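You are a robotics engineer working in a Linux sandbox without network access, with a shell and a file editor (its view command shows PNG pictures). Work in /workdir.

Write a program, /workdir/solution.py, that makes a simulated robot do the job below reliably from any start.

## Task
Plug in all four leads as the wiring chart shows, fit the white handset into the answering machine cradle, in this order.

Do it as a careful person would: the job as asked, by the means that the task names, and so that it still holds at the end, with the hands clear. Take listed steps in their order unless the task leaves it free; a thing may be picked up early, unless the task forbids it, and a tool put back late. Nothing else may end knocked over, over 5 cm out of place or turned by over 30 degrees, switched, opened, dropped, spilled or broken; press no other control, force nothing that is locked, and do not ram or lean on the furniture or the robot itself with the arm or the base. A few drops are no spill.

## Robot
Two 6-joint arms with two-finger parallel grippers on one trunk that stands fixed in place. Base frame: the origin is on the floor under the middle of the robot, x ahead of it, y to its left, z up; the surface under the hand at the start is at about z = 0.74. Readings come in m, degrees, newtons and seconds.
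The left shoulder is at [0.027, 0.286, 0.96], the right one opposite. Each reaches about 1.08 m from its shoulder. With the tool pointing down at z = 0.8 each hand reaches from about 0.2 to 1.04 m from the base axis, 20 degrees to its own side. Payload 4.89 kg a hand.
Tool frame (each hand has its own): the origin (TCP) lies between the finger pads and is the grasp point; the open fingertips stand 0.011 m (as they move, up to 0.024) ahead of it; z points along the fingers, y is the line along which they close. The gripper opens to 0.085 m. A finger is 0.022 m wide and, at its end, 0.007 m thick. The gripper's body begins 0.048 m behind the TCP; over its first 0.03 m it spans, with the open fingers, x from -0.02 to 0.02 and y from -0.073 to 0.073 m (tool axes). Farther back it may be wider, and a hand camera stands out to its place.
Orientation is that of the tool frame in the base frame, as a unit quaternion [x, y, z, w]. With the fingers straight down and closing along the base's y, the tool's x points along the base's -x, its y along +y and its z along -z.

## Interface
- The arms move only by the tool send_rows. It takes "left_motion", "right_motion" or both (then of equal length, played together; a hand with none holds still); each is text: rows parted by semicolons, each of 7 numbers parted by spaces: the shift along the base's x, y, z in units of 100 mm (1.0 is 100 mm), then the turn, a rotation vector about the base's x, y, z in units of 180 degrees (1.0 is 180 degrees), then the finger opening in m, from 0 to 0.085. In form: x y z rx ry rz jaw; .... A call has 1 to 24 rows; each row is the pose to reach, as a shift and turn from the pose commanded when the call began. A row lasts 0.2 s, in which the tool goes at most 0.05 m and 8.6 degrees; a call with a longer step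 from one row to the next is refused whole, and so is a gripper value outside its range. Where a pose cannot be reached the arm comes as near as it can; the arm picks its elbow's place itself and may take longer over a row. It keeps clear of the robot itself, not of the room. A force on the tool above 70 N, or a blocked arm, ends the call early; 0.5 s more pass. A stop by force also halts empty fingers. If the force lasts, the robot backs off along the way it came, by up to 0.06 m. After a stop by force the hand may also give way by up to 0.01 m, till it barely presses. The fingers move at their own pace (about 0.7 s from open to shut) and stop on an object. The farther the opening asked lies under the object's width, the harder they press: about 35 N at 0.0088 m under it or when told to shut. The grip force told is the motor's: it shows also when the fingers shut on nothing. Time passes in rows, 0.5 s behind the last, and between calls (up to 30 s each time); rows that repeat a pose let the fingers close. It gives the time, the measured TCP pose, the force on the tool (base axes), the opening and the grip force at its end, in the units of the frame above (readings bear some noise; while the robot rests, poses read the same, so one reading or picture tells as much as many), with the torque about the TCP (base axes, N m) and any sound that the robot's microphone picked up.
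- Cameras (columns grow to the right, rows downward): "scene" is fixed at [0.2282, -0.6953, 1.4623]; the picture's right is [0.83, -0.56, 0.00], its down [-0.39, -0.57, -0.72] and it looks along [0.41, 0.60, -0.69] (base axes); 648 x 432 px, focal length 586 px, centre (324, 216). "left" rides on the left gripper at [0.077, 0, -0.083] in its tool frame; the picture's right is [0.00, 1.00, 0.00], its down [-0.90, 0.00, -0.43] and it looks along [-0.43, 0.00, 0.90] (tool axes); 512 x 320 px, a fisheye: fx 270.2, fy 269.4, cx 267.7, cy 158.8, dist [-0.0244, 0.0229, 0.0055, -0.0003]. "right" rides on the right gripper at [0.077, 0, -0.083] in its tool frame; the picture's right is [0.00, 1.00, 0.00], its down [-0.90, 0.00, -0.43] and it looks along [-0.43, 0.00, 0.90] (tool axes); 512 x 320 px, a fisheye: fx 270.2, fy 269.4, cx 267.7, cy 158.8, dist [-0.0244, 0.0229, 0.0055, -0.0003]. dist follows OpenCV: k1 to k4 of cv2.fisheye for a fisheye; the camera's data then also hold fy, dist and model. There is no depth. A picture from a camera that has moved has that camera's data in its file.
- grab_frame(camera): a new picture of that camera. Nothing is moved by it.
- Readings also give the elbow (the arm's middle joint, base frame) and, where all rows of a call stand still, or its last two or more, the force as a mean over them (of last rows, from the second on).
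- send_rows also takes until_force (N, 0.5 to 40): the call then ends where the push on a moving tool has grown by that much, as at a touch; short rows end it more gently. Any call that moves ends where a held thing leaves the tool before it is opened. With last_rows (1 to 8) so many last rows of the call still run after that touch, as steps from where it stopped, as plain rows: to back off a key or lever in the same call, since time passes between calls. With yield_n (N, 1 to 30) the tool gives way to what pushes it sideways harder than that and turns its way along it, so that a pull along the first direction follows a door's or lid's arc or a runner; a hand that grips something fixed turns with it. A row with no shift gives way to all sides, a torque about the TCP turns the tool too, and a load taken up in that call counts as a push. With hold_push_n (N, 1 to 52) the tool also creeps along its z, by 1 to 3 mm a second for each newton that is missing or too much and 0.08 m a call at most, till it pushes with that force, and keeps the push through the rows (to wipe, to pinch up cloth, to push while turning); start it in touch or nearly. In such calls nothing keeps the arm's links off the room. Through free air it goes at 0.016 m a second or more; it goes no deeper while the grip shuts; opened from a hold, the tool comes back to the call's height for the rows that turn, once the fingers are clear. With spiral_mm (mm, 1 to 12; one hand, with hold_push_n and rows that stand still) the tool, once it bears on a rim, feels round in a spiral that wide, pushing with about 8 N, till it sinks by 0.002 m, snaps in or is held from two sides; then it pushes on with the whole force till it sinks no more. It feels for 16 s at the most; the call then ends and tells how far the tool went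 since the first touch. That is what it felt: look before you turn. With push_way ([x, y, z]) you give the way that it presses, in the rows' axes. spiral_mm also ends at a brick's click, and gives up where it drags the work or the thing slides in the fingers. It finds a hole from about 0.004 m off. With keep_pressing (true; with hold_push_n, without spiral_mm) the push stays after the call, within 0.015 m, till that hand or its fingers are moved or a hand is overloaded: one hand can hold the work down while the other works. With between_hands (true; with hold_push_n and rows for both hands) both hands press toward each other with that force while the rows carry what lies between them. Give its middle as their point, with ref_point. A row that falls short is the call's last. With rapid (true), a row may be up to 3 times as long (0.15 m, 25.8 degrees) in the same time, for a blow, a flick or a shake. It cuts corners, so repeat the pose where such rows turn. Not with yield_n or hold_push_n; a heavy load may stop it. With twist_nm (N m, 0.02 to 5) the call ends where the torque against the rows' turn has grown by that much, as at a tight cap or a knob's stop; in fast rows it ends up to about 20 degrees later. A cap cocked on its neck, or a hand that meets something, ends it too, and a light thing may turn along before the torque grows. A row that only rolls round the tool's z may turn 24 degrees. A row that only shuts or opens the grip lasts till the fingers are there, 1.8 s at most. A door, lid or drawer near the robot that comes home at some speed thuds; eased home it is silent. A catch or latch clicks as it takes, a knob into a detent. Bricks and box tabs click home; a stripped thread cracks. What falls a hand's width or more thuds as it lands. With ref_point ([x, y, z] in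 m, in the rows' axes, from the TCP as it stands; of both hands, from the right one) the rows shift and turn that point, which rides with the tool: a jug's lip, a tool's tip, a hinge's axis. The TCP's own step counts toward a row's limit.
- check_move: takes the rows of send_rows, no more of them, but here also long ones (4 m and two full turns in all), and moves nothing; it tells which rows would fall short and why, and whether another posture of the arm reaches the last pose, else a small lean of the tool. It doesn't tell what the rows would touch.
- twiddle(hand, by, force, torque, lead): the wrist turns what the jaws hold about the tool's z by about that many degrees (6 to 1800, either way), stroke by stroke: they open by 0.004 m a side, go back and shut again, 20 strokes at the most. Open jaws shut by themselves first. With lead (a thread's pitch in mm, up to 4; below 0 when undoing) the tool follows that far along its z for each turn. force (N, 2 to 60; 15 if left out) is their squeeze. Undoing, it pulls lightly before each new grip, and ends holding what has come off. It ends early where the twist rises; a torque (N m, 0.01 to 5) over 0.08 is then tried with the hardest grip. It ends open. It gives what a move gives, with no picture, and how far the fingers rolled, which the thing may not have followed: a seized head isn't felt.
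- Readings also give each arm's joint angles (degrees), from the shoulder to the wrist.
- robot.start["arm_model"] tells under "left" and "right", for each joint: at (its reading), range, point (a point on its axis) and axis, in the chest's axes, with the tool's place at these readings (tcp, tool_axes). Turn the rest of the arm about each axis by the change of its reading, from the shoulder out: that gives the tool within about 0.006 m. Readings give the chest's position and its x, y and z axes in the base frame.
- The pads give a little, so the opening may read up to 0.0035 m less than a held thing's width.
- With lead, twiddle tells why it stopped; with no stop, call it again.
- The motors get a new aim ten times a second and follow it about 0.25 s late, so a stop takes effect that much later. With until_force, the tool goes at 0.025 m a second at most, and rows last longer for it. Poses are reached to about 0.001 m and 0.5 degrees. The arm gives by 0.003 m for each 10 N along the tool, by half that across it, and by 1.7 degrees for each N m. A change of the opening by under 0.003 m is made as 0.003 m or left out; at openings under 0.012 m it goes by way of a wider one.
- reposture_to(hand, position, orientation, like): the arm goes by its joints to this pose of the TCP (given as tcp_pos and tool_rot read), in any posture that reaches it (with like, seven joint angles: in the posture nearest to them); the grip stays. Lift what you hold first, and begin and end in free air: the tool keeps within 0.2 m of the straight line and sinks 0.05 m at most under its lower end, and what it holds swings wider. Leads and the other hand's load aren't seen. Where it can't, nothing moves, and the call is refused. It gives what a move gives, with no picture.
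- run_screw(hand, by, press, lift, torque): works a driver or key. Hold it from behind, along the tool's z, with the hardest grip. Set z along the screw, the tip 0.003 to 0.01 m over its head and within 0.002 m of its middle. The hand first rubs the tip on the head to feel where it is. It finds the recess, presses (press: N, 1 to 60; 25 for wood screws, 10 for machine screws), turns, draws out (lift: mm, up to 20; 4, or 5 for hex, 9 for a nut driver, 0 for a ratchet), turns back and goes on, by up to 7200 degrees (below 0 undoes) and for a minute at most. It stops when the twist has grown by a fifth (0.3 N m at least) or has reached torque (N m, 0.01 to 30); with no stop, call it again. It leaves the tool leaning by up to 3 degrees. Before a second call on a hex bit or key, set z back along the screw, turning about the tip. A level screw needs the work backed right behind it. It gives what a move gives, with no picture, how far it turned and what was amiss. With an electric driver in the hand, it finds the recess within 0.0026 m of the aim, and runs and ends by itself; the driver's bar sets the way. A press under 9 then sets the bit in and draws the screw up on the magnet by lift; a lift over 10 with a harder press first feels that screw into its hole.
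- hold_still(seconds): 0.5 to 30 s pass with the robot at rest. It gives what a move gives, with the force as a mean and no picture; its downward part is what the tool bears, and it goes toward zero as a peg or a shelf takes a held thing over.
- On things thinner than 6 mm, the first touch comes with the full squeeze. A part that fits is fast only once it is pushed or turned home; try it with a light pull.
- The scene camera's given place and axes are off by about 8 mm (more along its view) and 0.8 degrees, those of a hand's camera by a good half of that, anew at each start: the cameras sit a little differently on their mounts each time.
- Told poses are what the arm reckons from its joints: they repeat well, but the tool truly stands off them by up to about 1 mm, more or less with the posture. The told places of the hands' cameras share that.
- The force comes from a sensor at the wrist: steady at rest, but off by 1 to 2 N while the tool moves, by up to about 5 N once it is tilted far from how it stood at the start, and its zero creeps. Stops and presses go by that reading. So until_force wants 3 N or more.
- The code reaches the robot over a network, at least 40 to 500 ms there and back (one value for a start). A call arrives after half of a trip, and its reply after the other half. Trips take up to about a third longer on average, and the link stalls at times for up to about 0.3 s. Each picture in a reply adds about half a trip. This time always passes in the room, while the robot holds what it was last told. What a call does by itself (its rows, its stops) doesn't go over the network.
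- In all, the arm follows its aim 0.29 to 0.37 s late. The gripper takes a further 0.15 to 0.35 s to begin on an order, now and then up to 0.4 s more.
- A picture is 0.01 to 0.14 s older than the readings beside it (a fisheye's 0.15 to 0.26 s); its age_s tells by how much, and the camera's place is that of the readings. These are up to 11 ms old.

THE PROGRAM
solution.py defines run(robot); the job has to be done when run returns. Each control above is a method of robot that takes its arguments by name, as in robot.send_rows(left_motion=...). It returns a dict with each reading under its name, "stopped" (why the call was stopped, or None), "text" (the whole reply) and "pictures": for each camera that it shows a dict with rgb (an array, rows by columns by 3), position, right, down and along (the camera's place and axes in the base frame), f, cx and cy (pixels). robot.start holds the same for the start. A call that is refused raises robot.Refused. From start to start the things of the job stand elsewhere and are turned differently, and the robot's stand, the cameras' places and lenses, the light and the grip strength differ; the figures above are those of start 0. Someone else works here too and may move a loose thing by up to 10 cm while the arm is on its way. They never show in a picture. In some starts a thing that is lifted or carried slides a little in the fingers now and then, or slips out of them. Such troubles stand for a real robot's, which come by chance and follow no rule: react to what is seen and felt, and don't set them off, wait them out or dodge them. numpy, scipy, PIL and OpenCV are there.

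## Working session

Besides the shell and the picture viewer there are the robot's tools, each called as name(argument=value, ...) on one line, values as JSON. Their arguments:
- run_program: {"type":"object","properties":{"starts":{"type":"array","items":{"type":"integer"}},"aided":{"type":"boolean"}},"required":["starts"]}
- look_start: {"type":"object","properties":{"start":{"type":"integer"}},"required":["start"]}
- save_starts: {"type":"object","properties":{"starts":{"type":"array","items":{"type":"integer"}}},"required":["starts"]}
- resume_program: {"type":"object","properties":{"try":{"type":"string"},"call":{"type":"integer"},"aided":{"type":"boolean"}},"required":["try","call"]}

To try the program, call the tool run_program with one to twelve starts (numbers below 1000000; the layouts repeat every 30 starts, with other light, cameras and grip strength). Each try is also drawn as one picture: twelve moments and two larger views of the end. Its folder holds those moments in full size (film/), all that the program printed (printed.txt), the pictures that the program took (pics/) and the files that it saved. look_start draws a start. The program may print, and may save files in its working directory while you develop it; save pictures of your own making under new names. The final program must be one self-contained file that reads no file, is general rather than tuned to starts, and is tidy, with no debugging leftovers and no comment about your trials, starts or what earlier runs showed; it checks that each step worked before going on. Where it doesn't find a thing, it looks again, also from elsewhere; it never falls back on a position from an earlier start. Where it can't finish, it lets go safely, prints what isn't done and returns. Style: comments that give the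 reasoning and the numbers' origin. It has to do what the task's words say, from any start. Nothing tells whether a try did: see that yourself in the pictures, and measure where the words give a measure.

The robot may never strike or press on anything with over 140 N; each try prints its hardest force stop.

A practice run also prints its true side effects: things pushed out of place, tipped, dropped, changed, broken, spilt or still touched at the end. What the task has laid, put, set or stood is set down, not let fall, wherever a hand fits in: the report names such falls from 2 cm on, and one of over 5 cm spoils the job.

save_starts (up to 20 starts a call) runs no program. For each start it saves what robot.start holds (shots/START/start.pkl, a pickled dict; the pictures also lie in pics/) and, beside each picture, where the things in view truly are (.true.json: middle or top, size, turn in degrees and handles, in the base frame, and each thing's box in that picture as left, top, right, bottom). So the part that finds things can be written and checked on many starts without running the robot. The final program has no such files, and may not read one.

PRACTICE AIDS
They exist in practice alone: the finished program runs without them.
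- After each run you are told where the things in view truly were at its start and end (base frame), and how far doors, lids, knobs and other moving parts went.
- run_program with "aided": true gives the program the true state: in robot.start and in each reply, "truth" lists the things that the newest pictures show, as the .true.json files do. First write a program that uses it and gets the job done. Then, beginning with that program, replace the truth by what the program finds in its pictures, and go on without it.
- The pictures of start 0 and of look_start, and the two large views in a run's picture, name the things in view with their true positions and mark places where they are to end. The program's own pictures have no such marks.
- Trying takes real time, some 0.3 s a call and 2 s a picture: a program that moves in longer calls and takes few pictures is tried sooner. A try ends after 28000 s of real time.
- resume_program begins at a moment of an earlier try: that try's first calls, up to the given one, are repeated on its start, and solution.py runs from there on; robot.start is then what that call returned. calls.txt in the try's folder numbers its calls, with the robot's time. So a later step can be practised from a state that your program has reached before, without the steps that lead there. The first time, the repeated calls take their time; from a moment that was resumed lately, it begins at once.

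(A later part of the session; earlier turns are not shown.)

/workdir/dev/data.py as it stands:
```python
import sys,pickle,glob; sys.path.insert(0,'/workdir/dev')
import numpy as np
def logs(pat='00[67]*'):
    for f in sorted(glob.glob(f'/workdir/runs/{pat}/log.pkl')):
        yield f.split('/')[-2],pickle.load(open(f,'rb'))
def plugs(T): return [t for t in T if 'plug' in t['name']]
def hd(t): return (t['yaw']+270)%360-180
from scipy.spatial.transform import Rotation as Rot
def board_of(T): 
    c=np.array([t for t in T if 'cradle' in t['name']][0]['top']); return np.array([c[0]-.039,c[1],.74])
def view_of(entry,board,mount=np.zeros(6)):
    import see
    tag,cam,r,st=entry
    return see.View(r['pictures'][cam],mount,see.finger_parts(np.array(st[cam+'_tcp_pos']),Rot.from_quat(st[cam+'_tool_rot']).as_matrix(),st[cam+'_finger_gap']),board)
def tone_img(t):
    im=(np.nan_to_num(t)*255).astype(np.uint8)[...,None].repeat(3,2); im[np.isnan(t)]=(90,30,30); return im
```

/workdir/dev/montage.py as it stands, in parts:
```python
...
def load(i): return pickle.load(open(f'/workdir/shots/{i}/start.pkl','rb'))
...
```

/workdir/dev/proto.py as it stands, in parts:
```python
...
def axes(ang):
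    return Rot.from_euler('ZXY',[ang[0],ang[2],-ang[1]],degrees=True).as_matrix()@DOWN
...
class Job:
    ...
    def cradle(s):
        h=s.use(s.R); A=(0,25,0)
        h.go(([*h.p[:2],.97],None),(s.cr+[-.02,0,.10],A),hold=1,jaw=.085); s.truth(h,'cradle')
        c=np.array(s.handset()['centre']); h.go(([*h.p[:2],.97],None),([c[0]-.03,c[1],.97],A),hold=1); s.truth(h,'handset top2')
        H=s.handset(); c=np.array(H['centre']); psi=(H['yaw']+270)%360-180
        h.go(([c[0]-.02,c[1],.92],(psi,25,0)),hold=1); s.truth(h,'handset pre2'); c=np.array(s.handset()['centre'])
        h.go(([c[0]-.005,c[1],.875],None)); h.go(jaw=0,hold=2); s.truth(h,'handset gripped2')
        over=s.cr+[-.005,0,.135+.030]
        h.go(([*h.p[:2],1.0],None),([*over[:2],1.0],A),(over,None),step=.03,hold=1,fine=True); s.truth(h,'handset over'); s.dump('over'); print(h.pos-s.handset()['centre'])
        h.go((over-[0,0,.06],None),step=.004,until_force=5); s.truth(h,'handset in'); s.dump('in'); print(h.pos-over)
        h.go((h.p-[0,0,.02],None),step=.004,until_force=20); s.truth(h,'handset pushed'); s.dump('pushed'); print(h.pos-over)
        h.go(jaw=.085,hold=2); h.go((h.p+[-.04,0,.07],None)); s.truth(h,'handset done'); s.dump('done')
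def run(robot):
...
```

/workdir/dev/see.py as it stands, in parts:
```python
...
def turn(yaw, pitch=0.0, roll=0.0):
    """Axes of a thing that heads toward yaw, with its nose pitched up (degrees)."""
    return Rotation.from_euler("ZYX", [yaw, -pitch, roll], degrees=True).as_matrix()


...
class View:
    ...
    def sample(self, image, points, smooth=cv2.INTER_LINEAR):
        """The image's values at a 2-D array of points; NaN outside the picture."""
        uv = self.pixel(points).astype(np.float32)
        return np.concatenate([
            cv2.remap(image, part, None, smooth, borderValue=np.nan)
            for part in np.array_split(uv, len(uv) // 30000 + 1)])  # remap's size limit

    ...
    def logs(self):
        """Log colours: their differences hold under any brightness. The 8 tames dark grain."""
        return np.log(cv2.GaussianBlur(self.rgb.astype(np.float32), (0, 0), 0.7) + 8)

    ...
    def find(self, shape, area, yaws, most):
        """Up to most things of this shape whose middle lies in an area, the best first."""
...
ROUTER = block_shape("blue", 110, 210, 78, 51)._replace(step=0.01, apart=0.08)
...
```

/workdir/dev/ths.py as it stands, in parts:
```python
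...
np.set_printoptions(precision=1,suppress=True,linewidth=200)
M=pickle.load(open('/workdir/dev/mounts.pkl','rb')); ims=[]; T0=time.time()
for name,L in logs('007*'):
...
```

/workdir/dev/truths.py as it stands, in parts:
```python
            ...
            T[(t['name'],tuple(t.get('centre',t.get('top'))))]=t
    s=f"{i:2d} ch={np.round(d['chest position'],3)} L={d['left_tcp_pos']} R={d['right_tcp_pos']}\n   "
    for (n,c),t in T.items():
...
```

```bash
cd /workdir; cat >> dev/see.py <<'E'

FACE = np.stack(np.meshgrid(-14, np.arange(-20, 21), np.arange(-52, 66), indexing="ij"), -1)[0] / 1000


def face_pattern(view, centre, axes, blur):
    face = view.sample(view.logs.mean(-1), centre + FACE @ axes.T)
    face = np.nan_to_num(face, nan=np.nanmean(face))
    pattern = cv2.GaussianBlur(face, (0, 0), blur) - cv2.GaussianBlur(face, (0, 0), 10)
    return (pattern / np.linalg.norm(pattern)).ravel()


def follow_face(view, reference, centre, axes):
    pivot = np.array([0, 0, 0.046])

    def pose_of(x):
        turned = axes @ turn(x[4], x[2], x[5])
        return centre + axes @ (pivot + np.array([x[0], x[3], x[1]]) / 1000) - turned @ pivot, turned

    wanted = face_pattern(*reference, 3)
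    starts = [np.r_[dx, dz, pitch, 0, 0, 0] for dx in range(-12, 13, 4) for dz in range(-32, 5, 4) for pitch in range(-16, 17, 4)]
    x = max(starts, key=lambda x: face_pattern(view, *pose_of(x), 3) @ wanted)
    for blur in (3, 1):
        wanted = face_pattern(*reference, blur)

        def misfit(x):
            return face_pattern(view, *pose_of(x), blur) - wanted

        def slopes(x):
            return np.array([misfit(x + step) - misfit(x - step) for step in np.eye(6) * 0.25]).T / 0.5

        x = least_squares(misfit, x.astype(float), slopes, max_nfev=20).x
    return *pose_of(x), face_pattern(view, *pose_of(x), 1) @ wanted, x
E
python3 - <<'E'
import sys,time,json; sys.path.insert(0,'/workdir/dev')
from data import *; from see import *; from mont import mont
np.set_printoptions(precision=1,suppress=True,linewidth=200)
M=pickle.load(open('/workdir/dev/mounts.pkl','rb')); t0=time.time()
for name,L in logs('00[67]*'):
    m,b=M.get((name,'right'),(np.zeros(6),board_of(L[0][2]['truth']))); out=[]
    for e in L:
        if e[0] not in('handset gripped2','handset over','handset in','handset done'): continue
        v=view_of(e,b,m); t=[t for t in e[2]['truth'] if 'handset' in t['name']][0]; c=np.array(t['centre'])
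        if 'gripped2' in e[0]: ref=(v,c,np.eye(3)); off=c-e[3]['right_tcp_pos']; continue
        cc,R,s,x=follow_face(v,ref,c if 'done' in e[0] else off+e[3]['right_tcp_pos'],np.eye(3)); foot=cc+R@[0,0,-.074]
        out.append(f"{e[0][8:12]} foot{(foot-c+[0,0,.074])*1000} {x[:3]} {s:.2f}")
    print(name[9:],' | '.join(out))
print(time.time()-t0)
E=[]
for s in range(70):
    st=pickle.load(open(f'shots/{s}/start.pkl','rb')); T=json.load(open(f'shots/{s}/pics/000_scene.true.json')); B=board_of(T)
    v=view_of(('', 'left', st, st),None)
    F=v.find(ROUTER,(np.array([.4,-.4]),np.array([1.2,.6])),[0],3)
    E.append([*(F[0].centre-B)[:2]*1000,F[0].score*100,F[1].score*100 if len(F)>1 else 0] if F else [0,0,0,0])
E=np.array(E); print(np.percentile(E,[0,5,25,50,75,95,100],axis=0)); print([(i,E[i].round().tolist()) for i in range(70) if E[i,2]<55 or np.abs(E[i,:2]-np.median(E[:,:2],0)).max()>12])
E
```

```text
14 over foot[-0.7 -0.3  0.4] [-0.2  0.2  0. ] 0.99 | in foot[ 0.4 -0.1  0.5] [-0.6  0.5  0.6] 0.93 | done foot[ 0.4  0.1 -0.2] [-0.9 -0.2  0.6] 0.93
24 over foot[ 0.  -0.4  0.2] [ 0.1  0.5 -0.1] 1.00 | in foot[ 0.  -0.6  0.2] [-0.   0.5  0.1] 0.99 | done foot[ 3.8 -0.6 -8.3] [ 5.5 -8.3 -0.8] 0.98
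26 over foot[-0.5 -0.7 -0.3] [ 0.3  0.1 -0.1] 1.00 | in foot[0.5 0.2 1.1] [-1.5  1.2  0.9] 0.95 | done foot[ 0.6 -0.9 -2. ] [ 1.2 -2.  -0.3] 0.97
6 over foot[ 0.3 -0.2  1.2] [-1.3  0.7  0.7] 0.97 | in foot[ 0.3 -0.   0.4] [-1.   0.2  0.6] 0.94 | done foot[-4.1 -0.2  5.3] [-4.7  5.3  0.3] 0.84
1 over foot[ 0.5 -0.1  0.2] [-0.1 -0.3  0.1] 0.99 | in foot[1.  0.2 0.8] [-1.4  1.   1.4] 0.96 | done foot[-0.   0.  -0.5] [ 0.3 -0.5 -0.2] 0.96
13 over foot[-0.8  0.1  0.4] [-0.5 -3.2  0.1] 0.99 | in foot[-0.2  0.   1.1] [-1.2 -2.7  0.7] 0.96 | done foot[ 0.  -0.1 -0.8] [ 0.1 -0.8 -0. ] 0.95
19 over foot[ 0.2  0.3 -0.6] [ 0.3 -0.1 -0.3] 0.98 | in foot[0.9 0.5 1. ] [-1.5  1.   1.4] 0.93 | done foot[-0.3  0.   0.9] [-0.7  0.9  0.2] 0.95
2 over foot[-0.5 -0.7 -0.2] [ 0.3  0.4 -0.1] 0.99 | in foot[-0.  -0.7  0.7] [-0.8  0.5  0.6] 0.97 | done foot[-1.  -1.1 -1.9] [-0.  -1.9 -0.4] 0.97
21 over foot[ 0.6 -0.2 -0.1] [ 0.1 -0.2 -0.1] 1.00 | in foot[ 1.1 -0.3  0.6] [-0.7  0.5  0.6] 0.97 | done foot[ 0.5 -1.1 -2. ] [ 1.1 -2.  -0.3] 0.97
28 over foot[ 0.2 -0.6 -0.1] [ 0.  -0.1  0.1] 0.99 | in foot[0.6 0.2 0.6] [-0.7  0.6  0.7] 0.98 | done foot[ 0.9 -0.2 -2.1] [ 1.4 -2.1 -0.2] 0.98
3 over foot[-0.1 -0.1  0.6] [-0.2  0.4 -0. ] 1.00 | in foot[1.  0.1 0.9] [-1.7  1.   1. ] 0.96 | done foot[ 0.3 -0.4 -0. ] [-0.  -0.   0.2] 0.97
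5 over foot[-0.8 -0.1  0.5] [-0.4 -0.2  0.1] 0.99 | in foot[0.6 0.6 1.3] [-1.8  1.   0.9] 0.94 | done foot[-0.   0.5  1.6] [-0.8  1.6  0.4] 0.96
91.07392311096191Traceback (most recent call last):
  File "<stdin>", line 17, in <module>
  File "/workdir/dev/data.py", line 10, in board_of
    c=np.array([t for t in T if 'cradle' in t['name']][0]['top']); return np.array([c[0]-.039,c[1],.74])
                                            ~^^^^^^^^
TypeError: string indices must be integers, not 'str'
```

```bash
cd /workdir; cat >> dev/data.py <<'E'
import json
def start_of(s):
    st=pickle.load(open(f'/workdir/shots/{s}/start.pkl','rb')); T=json.load(open(f'/workdir/shots/{s}/pics/000_scene.true.json'))
    if isinstance(T,dict): T=[v for v in T.values() if isinstance(v,list)][0]
    return st,T
E
python3 - <<'E'
import sys,time,json; sys.path.insert(0,'/workdir/dev')
from data import *; from see import *; from mont import mont
np.set_printoptions(precision=1,suppress=True,linewidth=200)
E=[];P=[]
for s in range(70):
    st,T=start_of(s); B=board_of(T)
    v=view_of(('', 'left', st, st),None)
    F=v.find(ROUTER,(np.array([.4,-.4]),np.array([1.2,.6])),[0],3)
    E.append([*(F[0].centre-B)[:2]*1000,F[0].score*100,F[1].score*100 if len(F)>1 else 0] if F else [0,0,0,0]); P.append([*st['left_tcp_pos'],*st['right_tcp_pos'],*B[:2]])
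E=np.array(E); print(np.percentile(E,[0,5,25,50,75,95,100],axis=0)); print([(i,E[i].round().tolist()) for i in range(70) if E[i,2]<55 or np.abs(E[i,:2]-np.median(E[:,:2],0)).max()>12])
print(np.percentile(P,[0,50,100],axis=0)*1000); print(np.abs(np.array(P)[30:60,6:]-np.array(P)[:30,6:]).max(0), np.abs(np.array(P)[30:60,:6]-np.array(P)[:30,:6]).max(0)*1000)
E
```

```text
[[  0.    0.    0.    0. ]
 [  0.    0.    0.    0. ]
 [ 48.2 179.5   0.    0. ]
 [ 55.6 191.7   0.    0. ]
 [ 61.3 195.   77.8  77.1]
 [ 68.1 202.9  86.2  86.1]
 [ 70.8 207.3  89.2  89.2]]
[(0, [0.0, 0.0, 0.0, 0.0]), (3, [71.0, 187.0, 76.0, 69.0]), (4, [63.0, 193.0, 0.0, 0.0]), (7, [70.0, 190.0, 0.0, 0.0]), (11, [68.0, 188.0, 0.0, 0.0]), (13, [66.0, 192.0, 0.0, 0.0]), (14, [62.0, 179.0, 79.0, 78.0]), (15, [0.0, 0.0, 0.0, 0.0]), (16, [0.0, 0.0, 0.0, 0.0]), (17, [57.0, 192.0, 0.0, 0.0]), (18, [0.0, 0.0, 0.0, 0.0]), (19, [64.0, 190.0, 0.0, 0.0]), (20, [64.0, 200.0, 0.0, 0.0]), (21, [0.0, 0.0, 0.0, 0.0]), (24, [0.0, 0.0, 0.0, 0.0]), (27, [63.0, 195.0, 0.0, 0.0]), (28, [56.0, 186.0, 0.0, 0.0]), (29, [48.0, 195.0, 0.0, 0.0]), (30, [51.0, 207.0, 0.0, 0.0]), (31, [55.0, 176.0, 60.0, 60.0]), (37, [0.0, 0.0, 0.0, 0.0]), (38, [0.0, 0.0, 0.0, 0.0]), (39, [58.0, 196.0, 0.0, 0.0]), (40, [0.0, 0.0, 0.0, 0.0]), (41, [64.0, 191.0, 0.0, 0.0]), (42, [57.0, 204.0, 69.0, 69.0]), (43, [54.0, 193.0, 0.0, 0.0]), (44, [0.0, 0.0, 0.0, 0.0]), (45, [68.0, 197.0, 0.0, 0.0]), (48, [67.0, 185.0, 0.0, 0.0]), (49, [55.0, 196.0, 0.0, 0.0]), (51, [56.0, 195.0, 0.0, 0.0]), (53, [45.0, 200.0, 0.0, 0.0]), (54, [0.0, 0.0, 0.0, 0.0]), (55, [0.0, 0.0, 0.0, 0.0]), (56, [57.0, 189.0, 0.0, 0.0]), (57, [54.0, 189.0, 0.0, 0.0]), (58, [69.0, 193.0, 59.0, 58.0]), (59, [0.0, 0.0, 0.0, 0.0]), (60, [0.0, 0.0, 0.0, 0.0]), (62, [61.0, 163.0, 58.0, 55.0]),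 (64, [60.0, 206.0, 63.0, 56.0]), (66, [66.0, 183.0, 0.0, 0.0]), (67, [0.0, 0.0, 0.0, 0.0])]
[[ 477.8  105.6 1035.   454.4 -385.8 1034.2  620.  -157. ]
 [ 545.8  233.7 1079.   557.7 -227.8 1080.6  761.   -50. ]
 [ 713.7  420.4 1144.4  692.7  -72.8 1140.1  903.    91. ]]
[0. 0.] [176.4 160.6  81.4 152.9 172.   93.8]
```

```bash
cd /workdir; for s in runs/007*; do echo $s $(grep 'touch z' $s/printed.txt | awk '{printf "%.1f ", ($3-0.74)*1000}'); done; python3 - <<'E'
import sys,time,json; sys.path.insert(0,'/workdir/dev')
from data import *; from see import *; from mont import mont
np.set_printoptions(precision=1,suppress=True,linewidth=200)
M=pickle.load(open('/workdir/dev/mounts.pkl','rb')); ims=[]
for name,L in logs('007*'):
    m,b=M[name,'right']; out=[]
    for e in L:
        if e[0] not in('handset held','handset gripped2'): continue
        v=view_of(e,b,m); t=[t for t in e[2]['truth'] if 'handset' in t['name']][0]; c=np.array(t['centre']); p=np.array(e[3]['right_tcp_pos'])
        R=Rot.from_quat(e[3]['right_tool_rot']).as_matrix(); yaw=np.degrees(np.arctan2(-R[0,1],R[1,1])); off=np.array([0,0,-.061])+(0 if 'held' in e[0] else np.array([.005,0,0]))
        tone=v.tone('white'); best=None
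        for p0 in(-8,0,8):
            def pose(x):
                T=turn(yaw,p0+x[2]); return p+turn(yaw)@[x[0]/1000,0,x[1]/1000]+T@off, T@turn(-yaw)
            x,s=v.fit(tone,STANDING.parts,pose,3,(14,8,4))
            if best is None or s>best[0]: best=(s,x+[0,0,p0,0],pose(x)[0])
        out.append(f"{e[0][8:12]} yaw{yaw:.0f} {best[1]} err{(best[2]-c)*1000} {best[0]:.2f} true tilt {t['tilt']}")
    print(name[9:],' | '.join(out))
E
```

```text
runs/007_start1 26.0 25.9 26.0 26.2 26.3 26.0 26.0 26.0 26.1
runs/007_start13 26.4 26.5 26.3 26.4 26.5 26.3 26.5 26.2 26.3
runs/007_start19 26.0 26.4 26.2 26.5 26.0 25.9 25.8 25.9 25.9
runs/007_start2 28.8 25.9 25.9 25.8 25.8 25.3 25.3 25.4 25.9
runs/007_start21 25.6 25.4 25.6 25.5 25.5 25.8 25.6 25.6 25.5
runs/007_start28 26.0 26.3 26.1 26.1 26.2 25.9 35.0 26.1 26.1
runs/007_start3 26.0 25.8 26.2 25.9 26.0 25.8 25.8 25.7 25.9
runs/007_start5 25.6 25.5 25.9 25.7 25.5 26.1 26.3 26.5 25.8
1 held yaw0 [  3.6 -23.7   1.9   0.6] err[  6.    0.7 -23.4] 0.96 true tilt 1 | grip yaw0 [ 14.5 -32.6   4.4   5.5] err[ 19.2   0.2 -32.3] 0.20 true tilt 0
13 held yaw-0 [  6.  -21.    1.1   1.9] err[  7.1   0.3 -21.2] 0.93 true tilt 0 | grip yaw0 [ 4.3 -3.5  0.1 -0.1] err[ 4.4  0.1 -3.6] 0.99 true tilt 0
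19 held yaw90 [  6.8 -30.7   1.5   1.3] err[  0.1   8.4 -30.3] 0.83 true tilt 0 | grip yaw0 [ 4.9 -6.5  1.  -0.2] err[ 5.8 -0.2 -6.4] 0.98 true tilt 0
2 held yaw-90 [ 21.9 -63.4   0.7   3.3] err[ -1.6 -21.8 -63.6] 0.55 true tilt 1 | grip yaw-0 [-12.3   0.7  -3.8  -9.1] err[-15.6   0.3   0.2] 0.79 true tilt 0
21 held yaw-0 [ 0.3 -3.9 -0.6 -2.6] err[-0.4  0.2 -1.8] 0.97 true tilt 0 | grip yaw0 [ 2.8 -6.7  1.  -0.3] err[ 3.4 -0.1 -6.5] 0.98 true tilt 0
28 held yaw-0 [  9.7 -36.3   3.2   4.1] err[ 13.4  -0.1 -36.6] 0.47 true tilt 0 | grip yaw-1 [ 0.6  0.   0.6 -0. ] err[ 1.3 -0.1  0.3] 0.96 true tilt 0
3 held yaw-0 [ 2.5 -5.8 -0.1 -1.6] err[ 3.1 -0.3 -5.7] 0.95 true tilt 0 | grip yaw0 [ 3.8  0.3 -0.3 -1.2] err[3.7 0.2 0.3] 0.64 true tilt 0
5 held yaw0 [-4.4  0.5 -7.4 -5.8] err[-1.3 -1.  15.3] 0.93 true tilt 8 | grip yaw-1 [ 7.8 -4.7  1.9  0.5] err[ 9.5 -0.5 -4.9] 0.86 true tilt 0
```

```bash
cd /workdir; ls; ls dev; wc -l dev/*.py; cat dev/see.py
```

```text
dev
pics
runs
shots
solution.py
start0
view
ba0.py
base.py
cam.py
chk.py
data.py
kin.py
lg.py
mont.py
montage.py
mounts.pkl
proto.py
see.py
ths.py
tplug.py
truths.py
   35 dev/ba0.py
   39 dev/base.py
   36 dev/cam.py
    9 dev/chk.py
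   21 dev/data.py
   44 dev/kin.py
   13 dev/lg.py
   15 dev/mont.py
   10 dev/montage.py
  200 dev/proto.py
  356 dev/see.py
   19 dev/ths.py
   28 dev/tplug.py
   13 dev/truths.py
  838 total
from functools import cached_property, lru_cache
from itertools import product

import cv2
import numpy as np
from scipy.optimize import least_squares
from scipy.spatial import ConvexHull
from scipy.spatial.transform import Rotation

TABLE = 0.74
UP = np.array([0.0, 0.0, 1.0])


def turn(yaw, pitch=0.0, roll=0.0):
    """Axes of a thing that heads toward yaw, with its nose pitched up (degrees)."""
    return Rotation.from_euler("ZYX", [yaw, -pitch, roll], degrees=True).as_matrix()


def box(x, y, z):
    """Corners of a box with these ranges in mm, in m."""
    return np.array(list(product(x, y, z)), float) / 1000


def rod(*rings):
    """Hull points of a round part along x, from its (x, diameter) rings in mm, in m."""
    around = np.linspace(0, 2 * np.pi, 12, endpoint=False)
    return np.array([(x, d / 2 * np.cos(a), d / 2 * np.sin(a))
                     for x, d in rings for a in around]) / 1000


def ramp(values, low, high):
    return np.clip((values - low) / (high - low), 0, 1)


@lru_cache
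def lens_rays(shape, fx, fy, cx, cy, dist):
    """The direction of every pixel in the camera's axes."""
    rows, columns = np.indices(shape)
    x, y = (columns - cx) / fx, (rows - cy) / fy
    radius = np.maximum(np.hypot(x, y), 1e-9)
    angles = np.linspace(0, 1.5, 600)
    angle = np.interp(radius, bend(angles, dist), angles)
    return np.dstack([x / radius * np.sin(angle), y / radius * np.sin(angle), np.cos(angle)])


def bend(angle, dist):
    """OpenCV's fisheye law: the radius, in focal lengths, of a ray at this angle."""
    return angle * np.polyval([*dist[::-1], 1], angle ** 2)


class View:
    """A hand camera's picture, with the geometry and the colour measures that go with it."""

    def __init__(self, picture, mount, fingers, board):
        self.rgb = np.asarray(picture["rgb"])
        self.lens = (picture["f"], picture["fy"], picture["cx"], picture["cy"],
                     tuple(picture["dist"]))
        told = np.array([picture["right"], picture["down"], picture["along"]]).T
        self.told = np.array(picture["position"]), Rotation.from_matrix(told).as_matrix()
        self.fingers, self.board = fingers, board
        self.remount(mount)

    def remount(self, mount):
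        """Correct the told camera by a shift and a rotation vector in its own axes."""
        place, axes = self.told
        self.place = place + axes @ mount[:3]
        self.axes = axes @ Rotation.from_rotvec(mount[3:]).as_matrix()
        return self

    def pixel(self, points):
        fx, fy, cx, cy, dist = self.lens
        q = (points - self.place) @ self.axes
        off = np.maximum(np.hypot(q[..., 0], q[..., 1]), 1e-9)
        scale = bend(np.arctan2(off, q[..., 2]), dist) / off
        return np.stack([fx * q[..., 0] * scale + cx, fy * q[..., 1] * scale + cy], -1)

    def sample(self, image, points, smooth=cv2.INTER_LINEAR):
        """The image's values at a 2-D array of points; NaN outside the picture."""
        uv = self.pixel(points).astype(np.float32)
        return np.concatenate([
            cv2.remap(image, part, None, smooth, borderValue=np.nan)
            for part in np.array_split(uv, len(uv) // 30000 + 1)])  # remap's size limit

    @cached_property
    def rays(self):
        return lens_rays(self.rgb.shape[:2], *self.lens) @ self.axes.T

    def outline(self, parts, rays):
        """Each ray's distance in pixels from the outline of convex parts, below 0 inside."""
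        distances = []
        for points in parts:
            faces = ConvexHull(np.vstack([points - self.place, np.zeros(3)])).equations
            sides = faces[np.abs(faces[:, 3]) < 1e-9, :3]  # the faces through the camera
            distances.append((rays @ sides.T).max(-1) if len(sides) else np.ones(rays.shape[:-1]))
        return np.min(distances, 0) * self.lens[0]

    @cached_property
    def unhidden(self):
        """The pixels that the hand's own fingers leave free."""
        return self.outline(self.fingers, self.rays) > 0

    @cached_property
    def bare(self):
        """The pixels whose background is the bare table."""
        steps = (TABLE - self.place[2]) / np.minimum(self.rays[..., 2:], -1e-6)
        hits = (self.place + self.rays * steps - self.board)[..., :2]
        on_table = np.all((hits > TABLE_TOP[0]) & (hits < TABLE_TOP[1]), -1)
        beside_board = self.outline([part + self.board for part in BOARD], self.rays) > 0
        return on_table & beside_board & self.unhidden

    @cached_property
    def logs(self):
        """Log colours: their differences hold under any brightness. The 8 tames dark grain."""
        return np.log(cv2.GaussianBlur(self.rgb.astype(np.float32), (0, 0), 0.7) + 8)

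    def tone(self, colour):
        """How much each pixel looks like this colour, 0 to 1; NaN where that can't be told."""
        red, green, blue = np.moveaxis(self.logs, -1, 0)
        if colour == "blue":
            return np.where(self.unhidden, ramp(blue - red - np.median(blue - red), 0.35, 0.6), np.nan).astype(np.float32)
        if colour == "display":
            bright = np.exp(self.logs.mean(-1))
            face = cv2.morphologyEx(bright, cv2.MORPH_CLOSE, np.ones((1, 121)))
            return ramp(1 - bright / face, 0.1, 0.5)
        burnt = self.rgb >= 250
        table = self.bare & ~burnt.any(-1)
        if table.sum() < 500:
            return np.full(red.shape, np.nan, np.float32)
        over_red = blue - red - np.median((blue - red)[table])
        over_green = blue - green - np.median((blue - green)[table])
        greenness = ramp(over_red / 2 - over_green, 0.15, 0.45)
        paleness = np.minimum(over_red, 1.2 * over_green)
        if colour == "green":
            tone = greenness
        elif colour == "white":
            tone = ramp(cv2.GaussianBlur(np.minimum(over_red, 1.2 * over_green + ramp(over_red, .12, .2)), (0, 0), 1), 0.015, 0.07)
            tone = np.where(burnt[..., 1], np.where(self.rgb[..., 2] > 235, 1, 0.3), tone)
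        else:
            bright = self.logs.mean(-1)
            around = cv2.morphologyEx(cv2.blur(bright, (9, 9)), cv2.MORPH_CLOSE, np.ones((45, 45)))
            darkness = around - bright
            if colour == "black":
                tone = ramp(darkness + np.minimum(over_red, 0.1) * 2, 0.35, 0.85) * ramp(darkness, .3, .5) * (1 - greenness)
            else:
                tone = ramp(paleness, 0.04, 0.14) * ramp(darkness, 0.75, 0.5) * ~burnt[..., 1]
        return np.where(self.bare, tone, np.nan).astype(np.float32)

    def fit(self, tone, parts, pose_of, count, reaches=(8, 4), swell=0.3):
        """Move a thing till its outline follows the tone.

        pose_of(x) gives its (centre, axes) for count small changes x, in mm or degrees.
        Returns x and a score: the tone inside the outline less the tone just outside it.
        """
        def placed(x):
            centre, axes = pose_of(x)
            return [centre + part @ axes.T for part in parts]

        def surroundings(x):
            uv = self.pixel(np.vstack(placed(x)))
            left, top = np.maximum(uv.min(0) - 25, 0).astype(int)
            right, bottom = np.maximum(uv.max(0) + 26, 0).astype(int)
            rays = self.rays[top:bottom, left:right].reshape(-1, 3)
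            return rays, tone[top:bottom, left:right].ravel(), self.outline(placed(x), rays)

        x = np.zeros(count + 1)
        for reach in reaches:  # pixels: first a wide, soft edge, then a sharp one
            rays, seen, distance = surroundings(x)
            near = (np.abs(distance) < reach) & ~np.isnan(seen)
            if near.sum() < 60:
                return x, 0.0
            rays, seen = rays[near], seen[near]
            x = least_squares(
                lambda x: np.r_[0.5 - 0.5 * np.tanh((self.outline(placed(x), rays) - x[-1]) * 4 / reach) - seen, 0.01 * x, swell * x[-1]],
                x, loss="soft_l1", f_scale=0.3, x_scale=3, ftol=1e-3, max_nfev=15).x
        _, seen, distance = surroundings(x)
        inside, outside = seen[distance < -1], seen[(distance > 2) & (distance < 6)]
        if min(np.isfinite(inside).sum() - 0.5 * inside.size, np.isfinite(outside).sum()) <= 0:
            return x, 0.0
        return x, np.nanmean(inside) - np.nanmean(outside)

    def trail(self, tone, spot, yaw):
        """How surely a cord runs off behind a plug that heads toward yaw."""
        fan = np.stack(np.meshgrid(np.arange(-50, -19, 3), np.arange(-12, 13), 0), -1)[:, :, 0]
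        fan[..., 1] *= 1
        return np.nan_to_num(self.sample(tone, spot + fan / 1000 @ turn(yaw).T), nan=0.2).max(0).mean()

    def find(self, shape, area, yaws, most):
        """Up to most things of this shape whose middle lies in an area, the best first."""
        tone = self.tone(shape.colour)
        low, high = area
        spots = np.stack(np.meshgrid(*[np.arange(a, b, shape.step) for a, b in zip(low[:2], high[:2])],
                                     TABLE + shape.height), -1).reshape(-1, 1, 3)
        spots = spots[~(self.sample(tone, spots)[:, 0] < 0.4) if shape.colour == "blue" else self.sample(cv2.dilate(np.nan_to_num(tone), np.ones((3, 3))), spots)[:, 0] > 0.5]
        if not len(spots):
            return []
        votes = np.array([np.nan_to_num(self.sample(tone, spots + shape.probes @ turn(yaw).T), nan=0.3)
                          @ shape.weights for yaw in yaws])
        found = []
        for _ in range(most):
            k, i = np.unravel_index(votes.argmax(), votes.shape)
            if votes[k, i] < 0.4:
                break
            spot, yaw = spots[i, 0], yaws[k]
            votes[:, np.linalg.norm(spots[:, 0] - spot, axis=1) < shape.apart] = 0
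            turns = len(yaws) > 1
            if shape.colour in PLUGS:
                yaw = max((yaw, yaw + 180), key=lambda yaw: self.trail(tone, spot, yaw))

            def pose_of(x):
                return spot + [x[0] / 1000, x[1] / 1000, 0], turn(yaw + x[2] * turns)

            x, score = self.fit(tone, shape.parts, pose_of, 3, (8,4) if shape.colour in PLUGS else (14,8,4))
            found.append(Thing(shape, pose_of(x)[0], wrap(yaw + x[2] * turns), score))
        return sorted(found, key=lambda thing: -thing.score)


def wrap(angle):
    return (angle + 180) % 360 - 180


from collections import namedtuple
Thing = namedtuple("Thing", "shape centre yaw score")
Shape = namedtuple("Shape", "colour parts height probes weights step apart")


def plug_shape(colour, parts, height):
    inside = box((-9, 0, 9), (-4, 0, 4), [0]), box((-18, -23, -30), [0], [0])
    outside = box((-8, 0, 8), (-14, 14), [0]), box([-23], (-9, 9), [0]), box([34], [0], [0])
    weights = np.r_[[0.7 / 9] * 9, [0.3 / 3] * 3, [-0.5 / 6] * 6, [-0.3 / 2] * 2, -0.15]
    return Shape(colour, parts, height, np.vstack([*inside, *outside]), weights, 0.002, 0.018)


def block_shape(colour, x, y, z, height=None):
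    probes = box(*[np.linspace(-0.42 * s, 0.42 * s, 2 + round(s / 35)) for s in (x, y, z)])
    return Shape(colour, [box(*[(-s / 2, s / 2) for s in (x, y, z)])], (height or z / 2) / 1000,
                 probes, np.full(len(probes), 1 / len(probes)), 0.005, 0.03)


TABLE_TOP = np.array([[-0.298, -0.567], [0.40, 0.72]])
BOARD = [box((-2, 135), (-282, 442), (0, 112)),
         box((130, 420), (-140, 310), (0, 130))]
RELIEF, BODY = rod((-25, 6), (-13, 8)), box((-13, 13), (-7.5, 7.5), (-6, 6))
PLUGS = {"grey": plug_shape("grey", [BODY, RELIEF, box((13, 19), (-5.8, 5.8), (-4, 4))], 0.006),
         "green": plug_shape("green", [BODY, RELIEF], 0.006),
         "black": plug_shape("black", [rod((-13, 13), (13, 13)), RELIEF], 0.0065)}
STANDING = block_shape("white", 28, 48, 148)
FLAT = block_shape("white", 148, 48, 28)
ON_EDGE = block_shape("white", 148, 28, 48)


def finger_parts(pos, axes, gap):
    """Boxes round the two fingers and their linkage, in the base frame."""
    inner, tip = gap * 500 - 2, 27 - 13 * (gap / 0.085) ** 2
    parts = [box((-13, 13), (inner, inner + 19), (-30, tip)), box((-13, 13), (-inner, -inner - 19), (-30, tip)),
             box((-24, 24), (-85, 85), (-80, -24))]
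    return [pos + part @ axes.T for part in parts]


# socket: (y from the cradle's middle, width and height of its opening)
SOCKETS = {"LINE": (0.390, "square"), "DSL": (0.265, "square"), "PHONE": (0.195, "square"),
           "router 12 V": (0.125, "round"), "TEL": (0.012, "square"), "machine 6 V": (-0.052, "round"),
           "battery 12 V": (-0.165, "round"), "battery 6 V": (-0.235, "round")}
SOCKET_HEIGHT = 0.048


def socket_place(board, name):
    return board + [0, SOCKETS[name][0], SOCKET_HEIGHT]


def see_socket(view, board, name, reach, rim=0.004):
    """The pixel of a socket's middle, matched on the face within reach of its expected place."""
    step = 0.00025
    centre, square = socket_place(board, name), SOCKETS[name][1] == "square"
    half = np.array([0.0065, 0.0046] if square else [0.0033, 0.0033])

    def patch(margin):
        ny, nz = np.round((half + margin) / step)
        return np.stack(np.meshgrid(0, np.arange(-ny, ny + 1), np.arange(-nz, nz + 1),
                                    indexing="ij"), -1)[0] * step

    offsets = np.abs(patch(rim)[..., 1:])
    edge = (offsets - half).max(-1) if square else np.linalg.norm(offsets, axis=-1) - half[0]
    face = view.sample(view.rgb.max(2).astype(np.float32), centre + patch(rim + reach), cv2.INTER_CUBIC)
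    if np.isnan(face).any():
        return None
    match = cv2.matchTemplate(face, np.tanh(edge / 0.0007).astype(np.float32), cv2.TM_CCOEFF_NORMED)
    best = np.array(np.unravel_index(match.argmax(), match.shape))
    if match.max() < 0.85 or not np.all((best > 0) & (best < len(match) - 1)):
        return None
    return view.pixel(centre + np.r_[0, (best - len(match) // 2) * step])


def see_seam(view, pos, axes):
    """The column of the seam between the shut fingers, level with the TCP's near side."""
    point = pos + axes @ [0.011, 0, 0]
    u, v = view.pixel(point)
    grey = view.logs.mean(-1)

    def lopsidedness(column):
        strip = cv2.getRectSubPix(grey, (37, 17), (column, v + 6))
        return np.abs(strip - strip[:, ::-1]).mean()

    return point, min(u + np.arange(-20, 20, 0.1), key=lopsidedness)


def adjust(views, seam, board):
    mount, found = np.zeros(6), board.copy()
    for reach in (0.009, 0.003):
        sights = [(view, name, uv) for view in views for name in SOCKETS
                  if (uv := see_socket(view.remount(mount), found, name, reach)) is not None]

        def errors(x):
            seam_view, point, column = seam
            return np.concatenate(
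                [(view.remount(x[:6]).pixel(socket_place(x[6:], name)) - uv) / 0.3 for view, name, uv in sights]
                + [[(seam_view.remount(x[:6]).pixel(point)[0] - column) / 0.1],
                   x[:3] / 0.004, x[3:6] / 0.008, [(x[8] - TABLE) / 0.001]])

        fit = least_squares(errors, np.r_[mount, found], loss="soft_l1", x_scale=0.001)
        mount, found = fit.x[:6], fit.x[6:]
    return mount, found, sights, fit.fun

ROUTER = block_shape("blue", 110, 210, 78, 51)._replace(step=0.01, apart=0.08)
DISPLAY = [box([-14], (-16, 16), (30, 61))]

FACE = np.stack(np.meshgrid(-14, np.arange(-20, 21), np.arange(-52, 66), indexing="ij"), -1)[0] / 1000


def face_pattern(view, centre, axes, blur):
    face = view.sample(view.logs.mean(-1), centre + FACE @ axes.T)
    face = np.nan_to_num(face, nan=np.nanmean(face))
    pattern = cv2.GaussianBlur(face, (0, 0), blur) - cv2.GaussianBlur(face, (0, 0), 10)
    return (pattern / np.linalg.norm(pattern)).ravel()


def follow_face(view, reference, centre, axes):
    pivot = np.array([0, 0, 0.046])

    def pose_of(x):
        turned = axes @ turn(x[4], x[2], x[5])
        return centre + axes @ (pivot + np.array([x[0], x[3], x[1]]) / 1000) - turned @ pivot, turned

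    wanted = face_pattern(*reference, 3)
    starts = [np.r_[dx, dz, pitch, 0, 0, 0] for dx in range(-12, 13, 4) for dz in range(-32, 5, 4) for pitch in range(-16, 17, 4)]
    x = max(starts, key=lambda x: face_pattern(view, *pose_of(x), 3) @ wanted)
    for blur in (3, 1):
        wanted = face_pattern(*reference, blur)

        def misfit(x):
            return face_pattern(view, *pose_of(x), blur) - wanted

        def slopes(x):
            return np.array([misfit(x + step) - misfit(x - step) for step in np.eye(6) * 0.25]).T / 0.5

        x = least_squares(misfit, x.astype(float), slopes, max_nfev=20).x
    return *pose_of(x), face_pattern(view, *pose_of(x), 1) @ wanted, x
```

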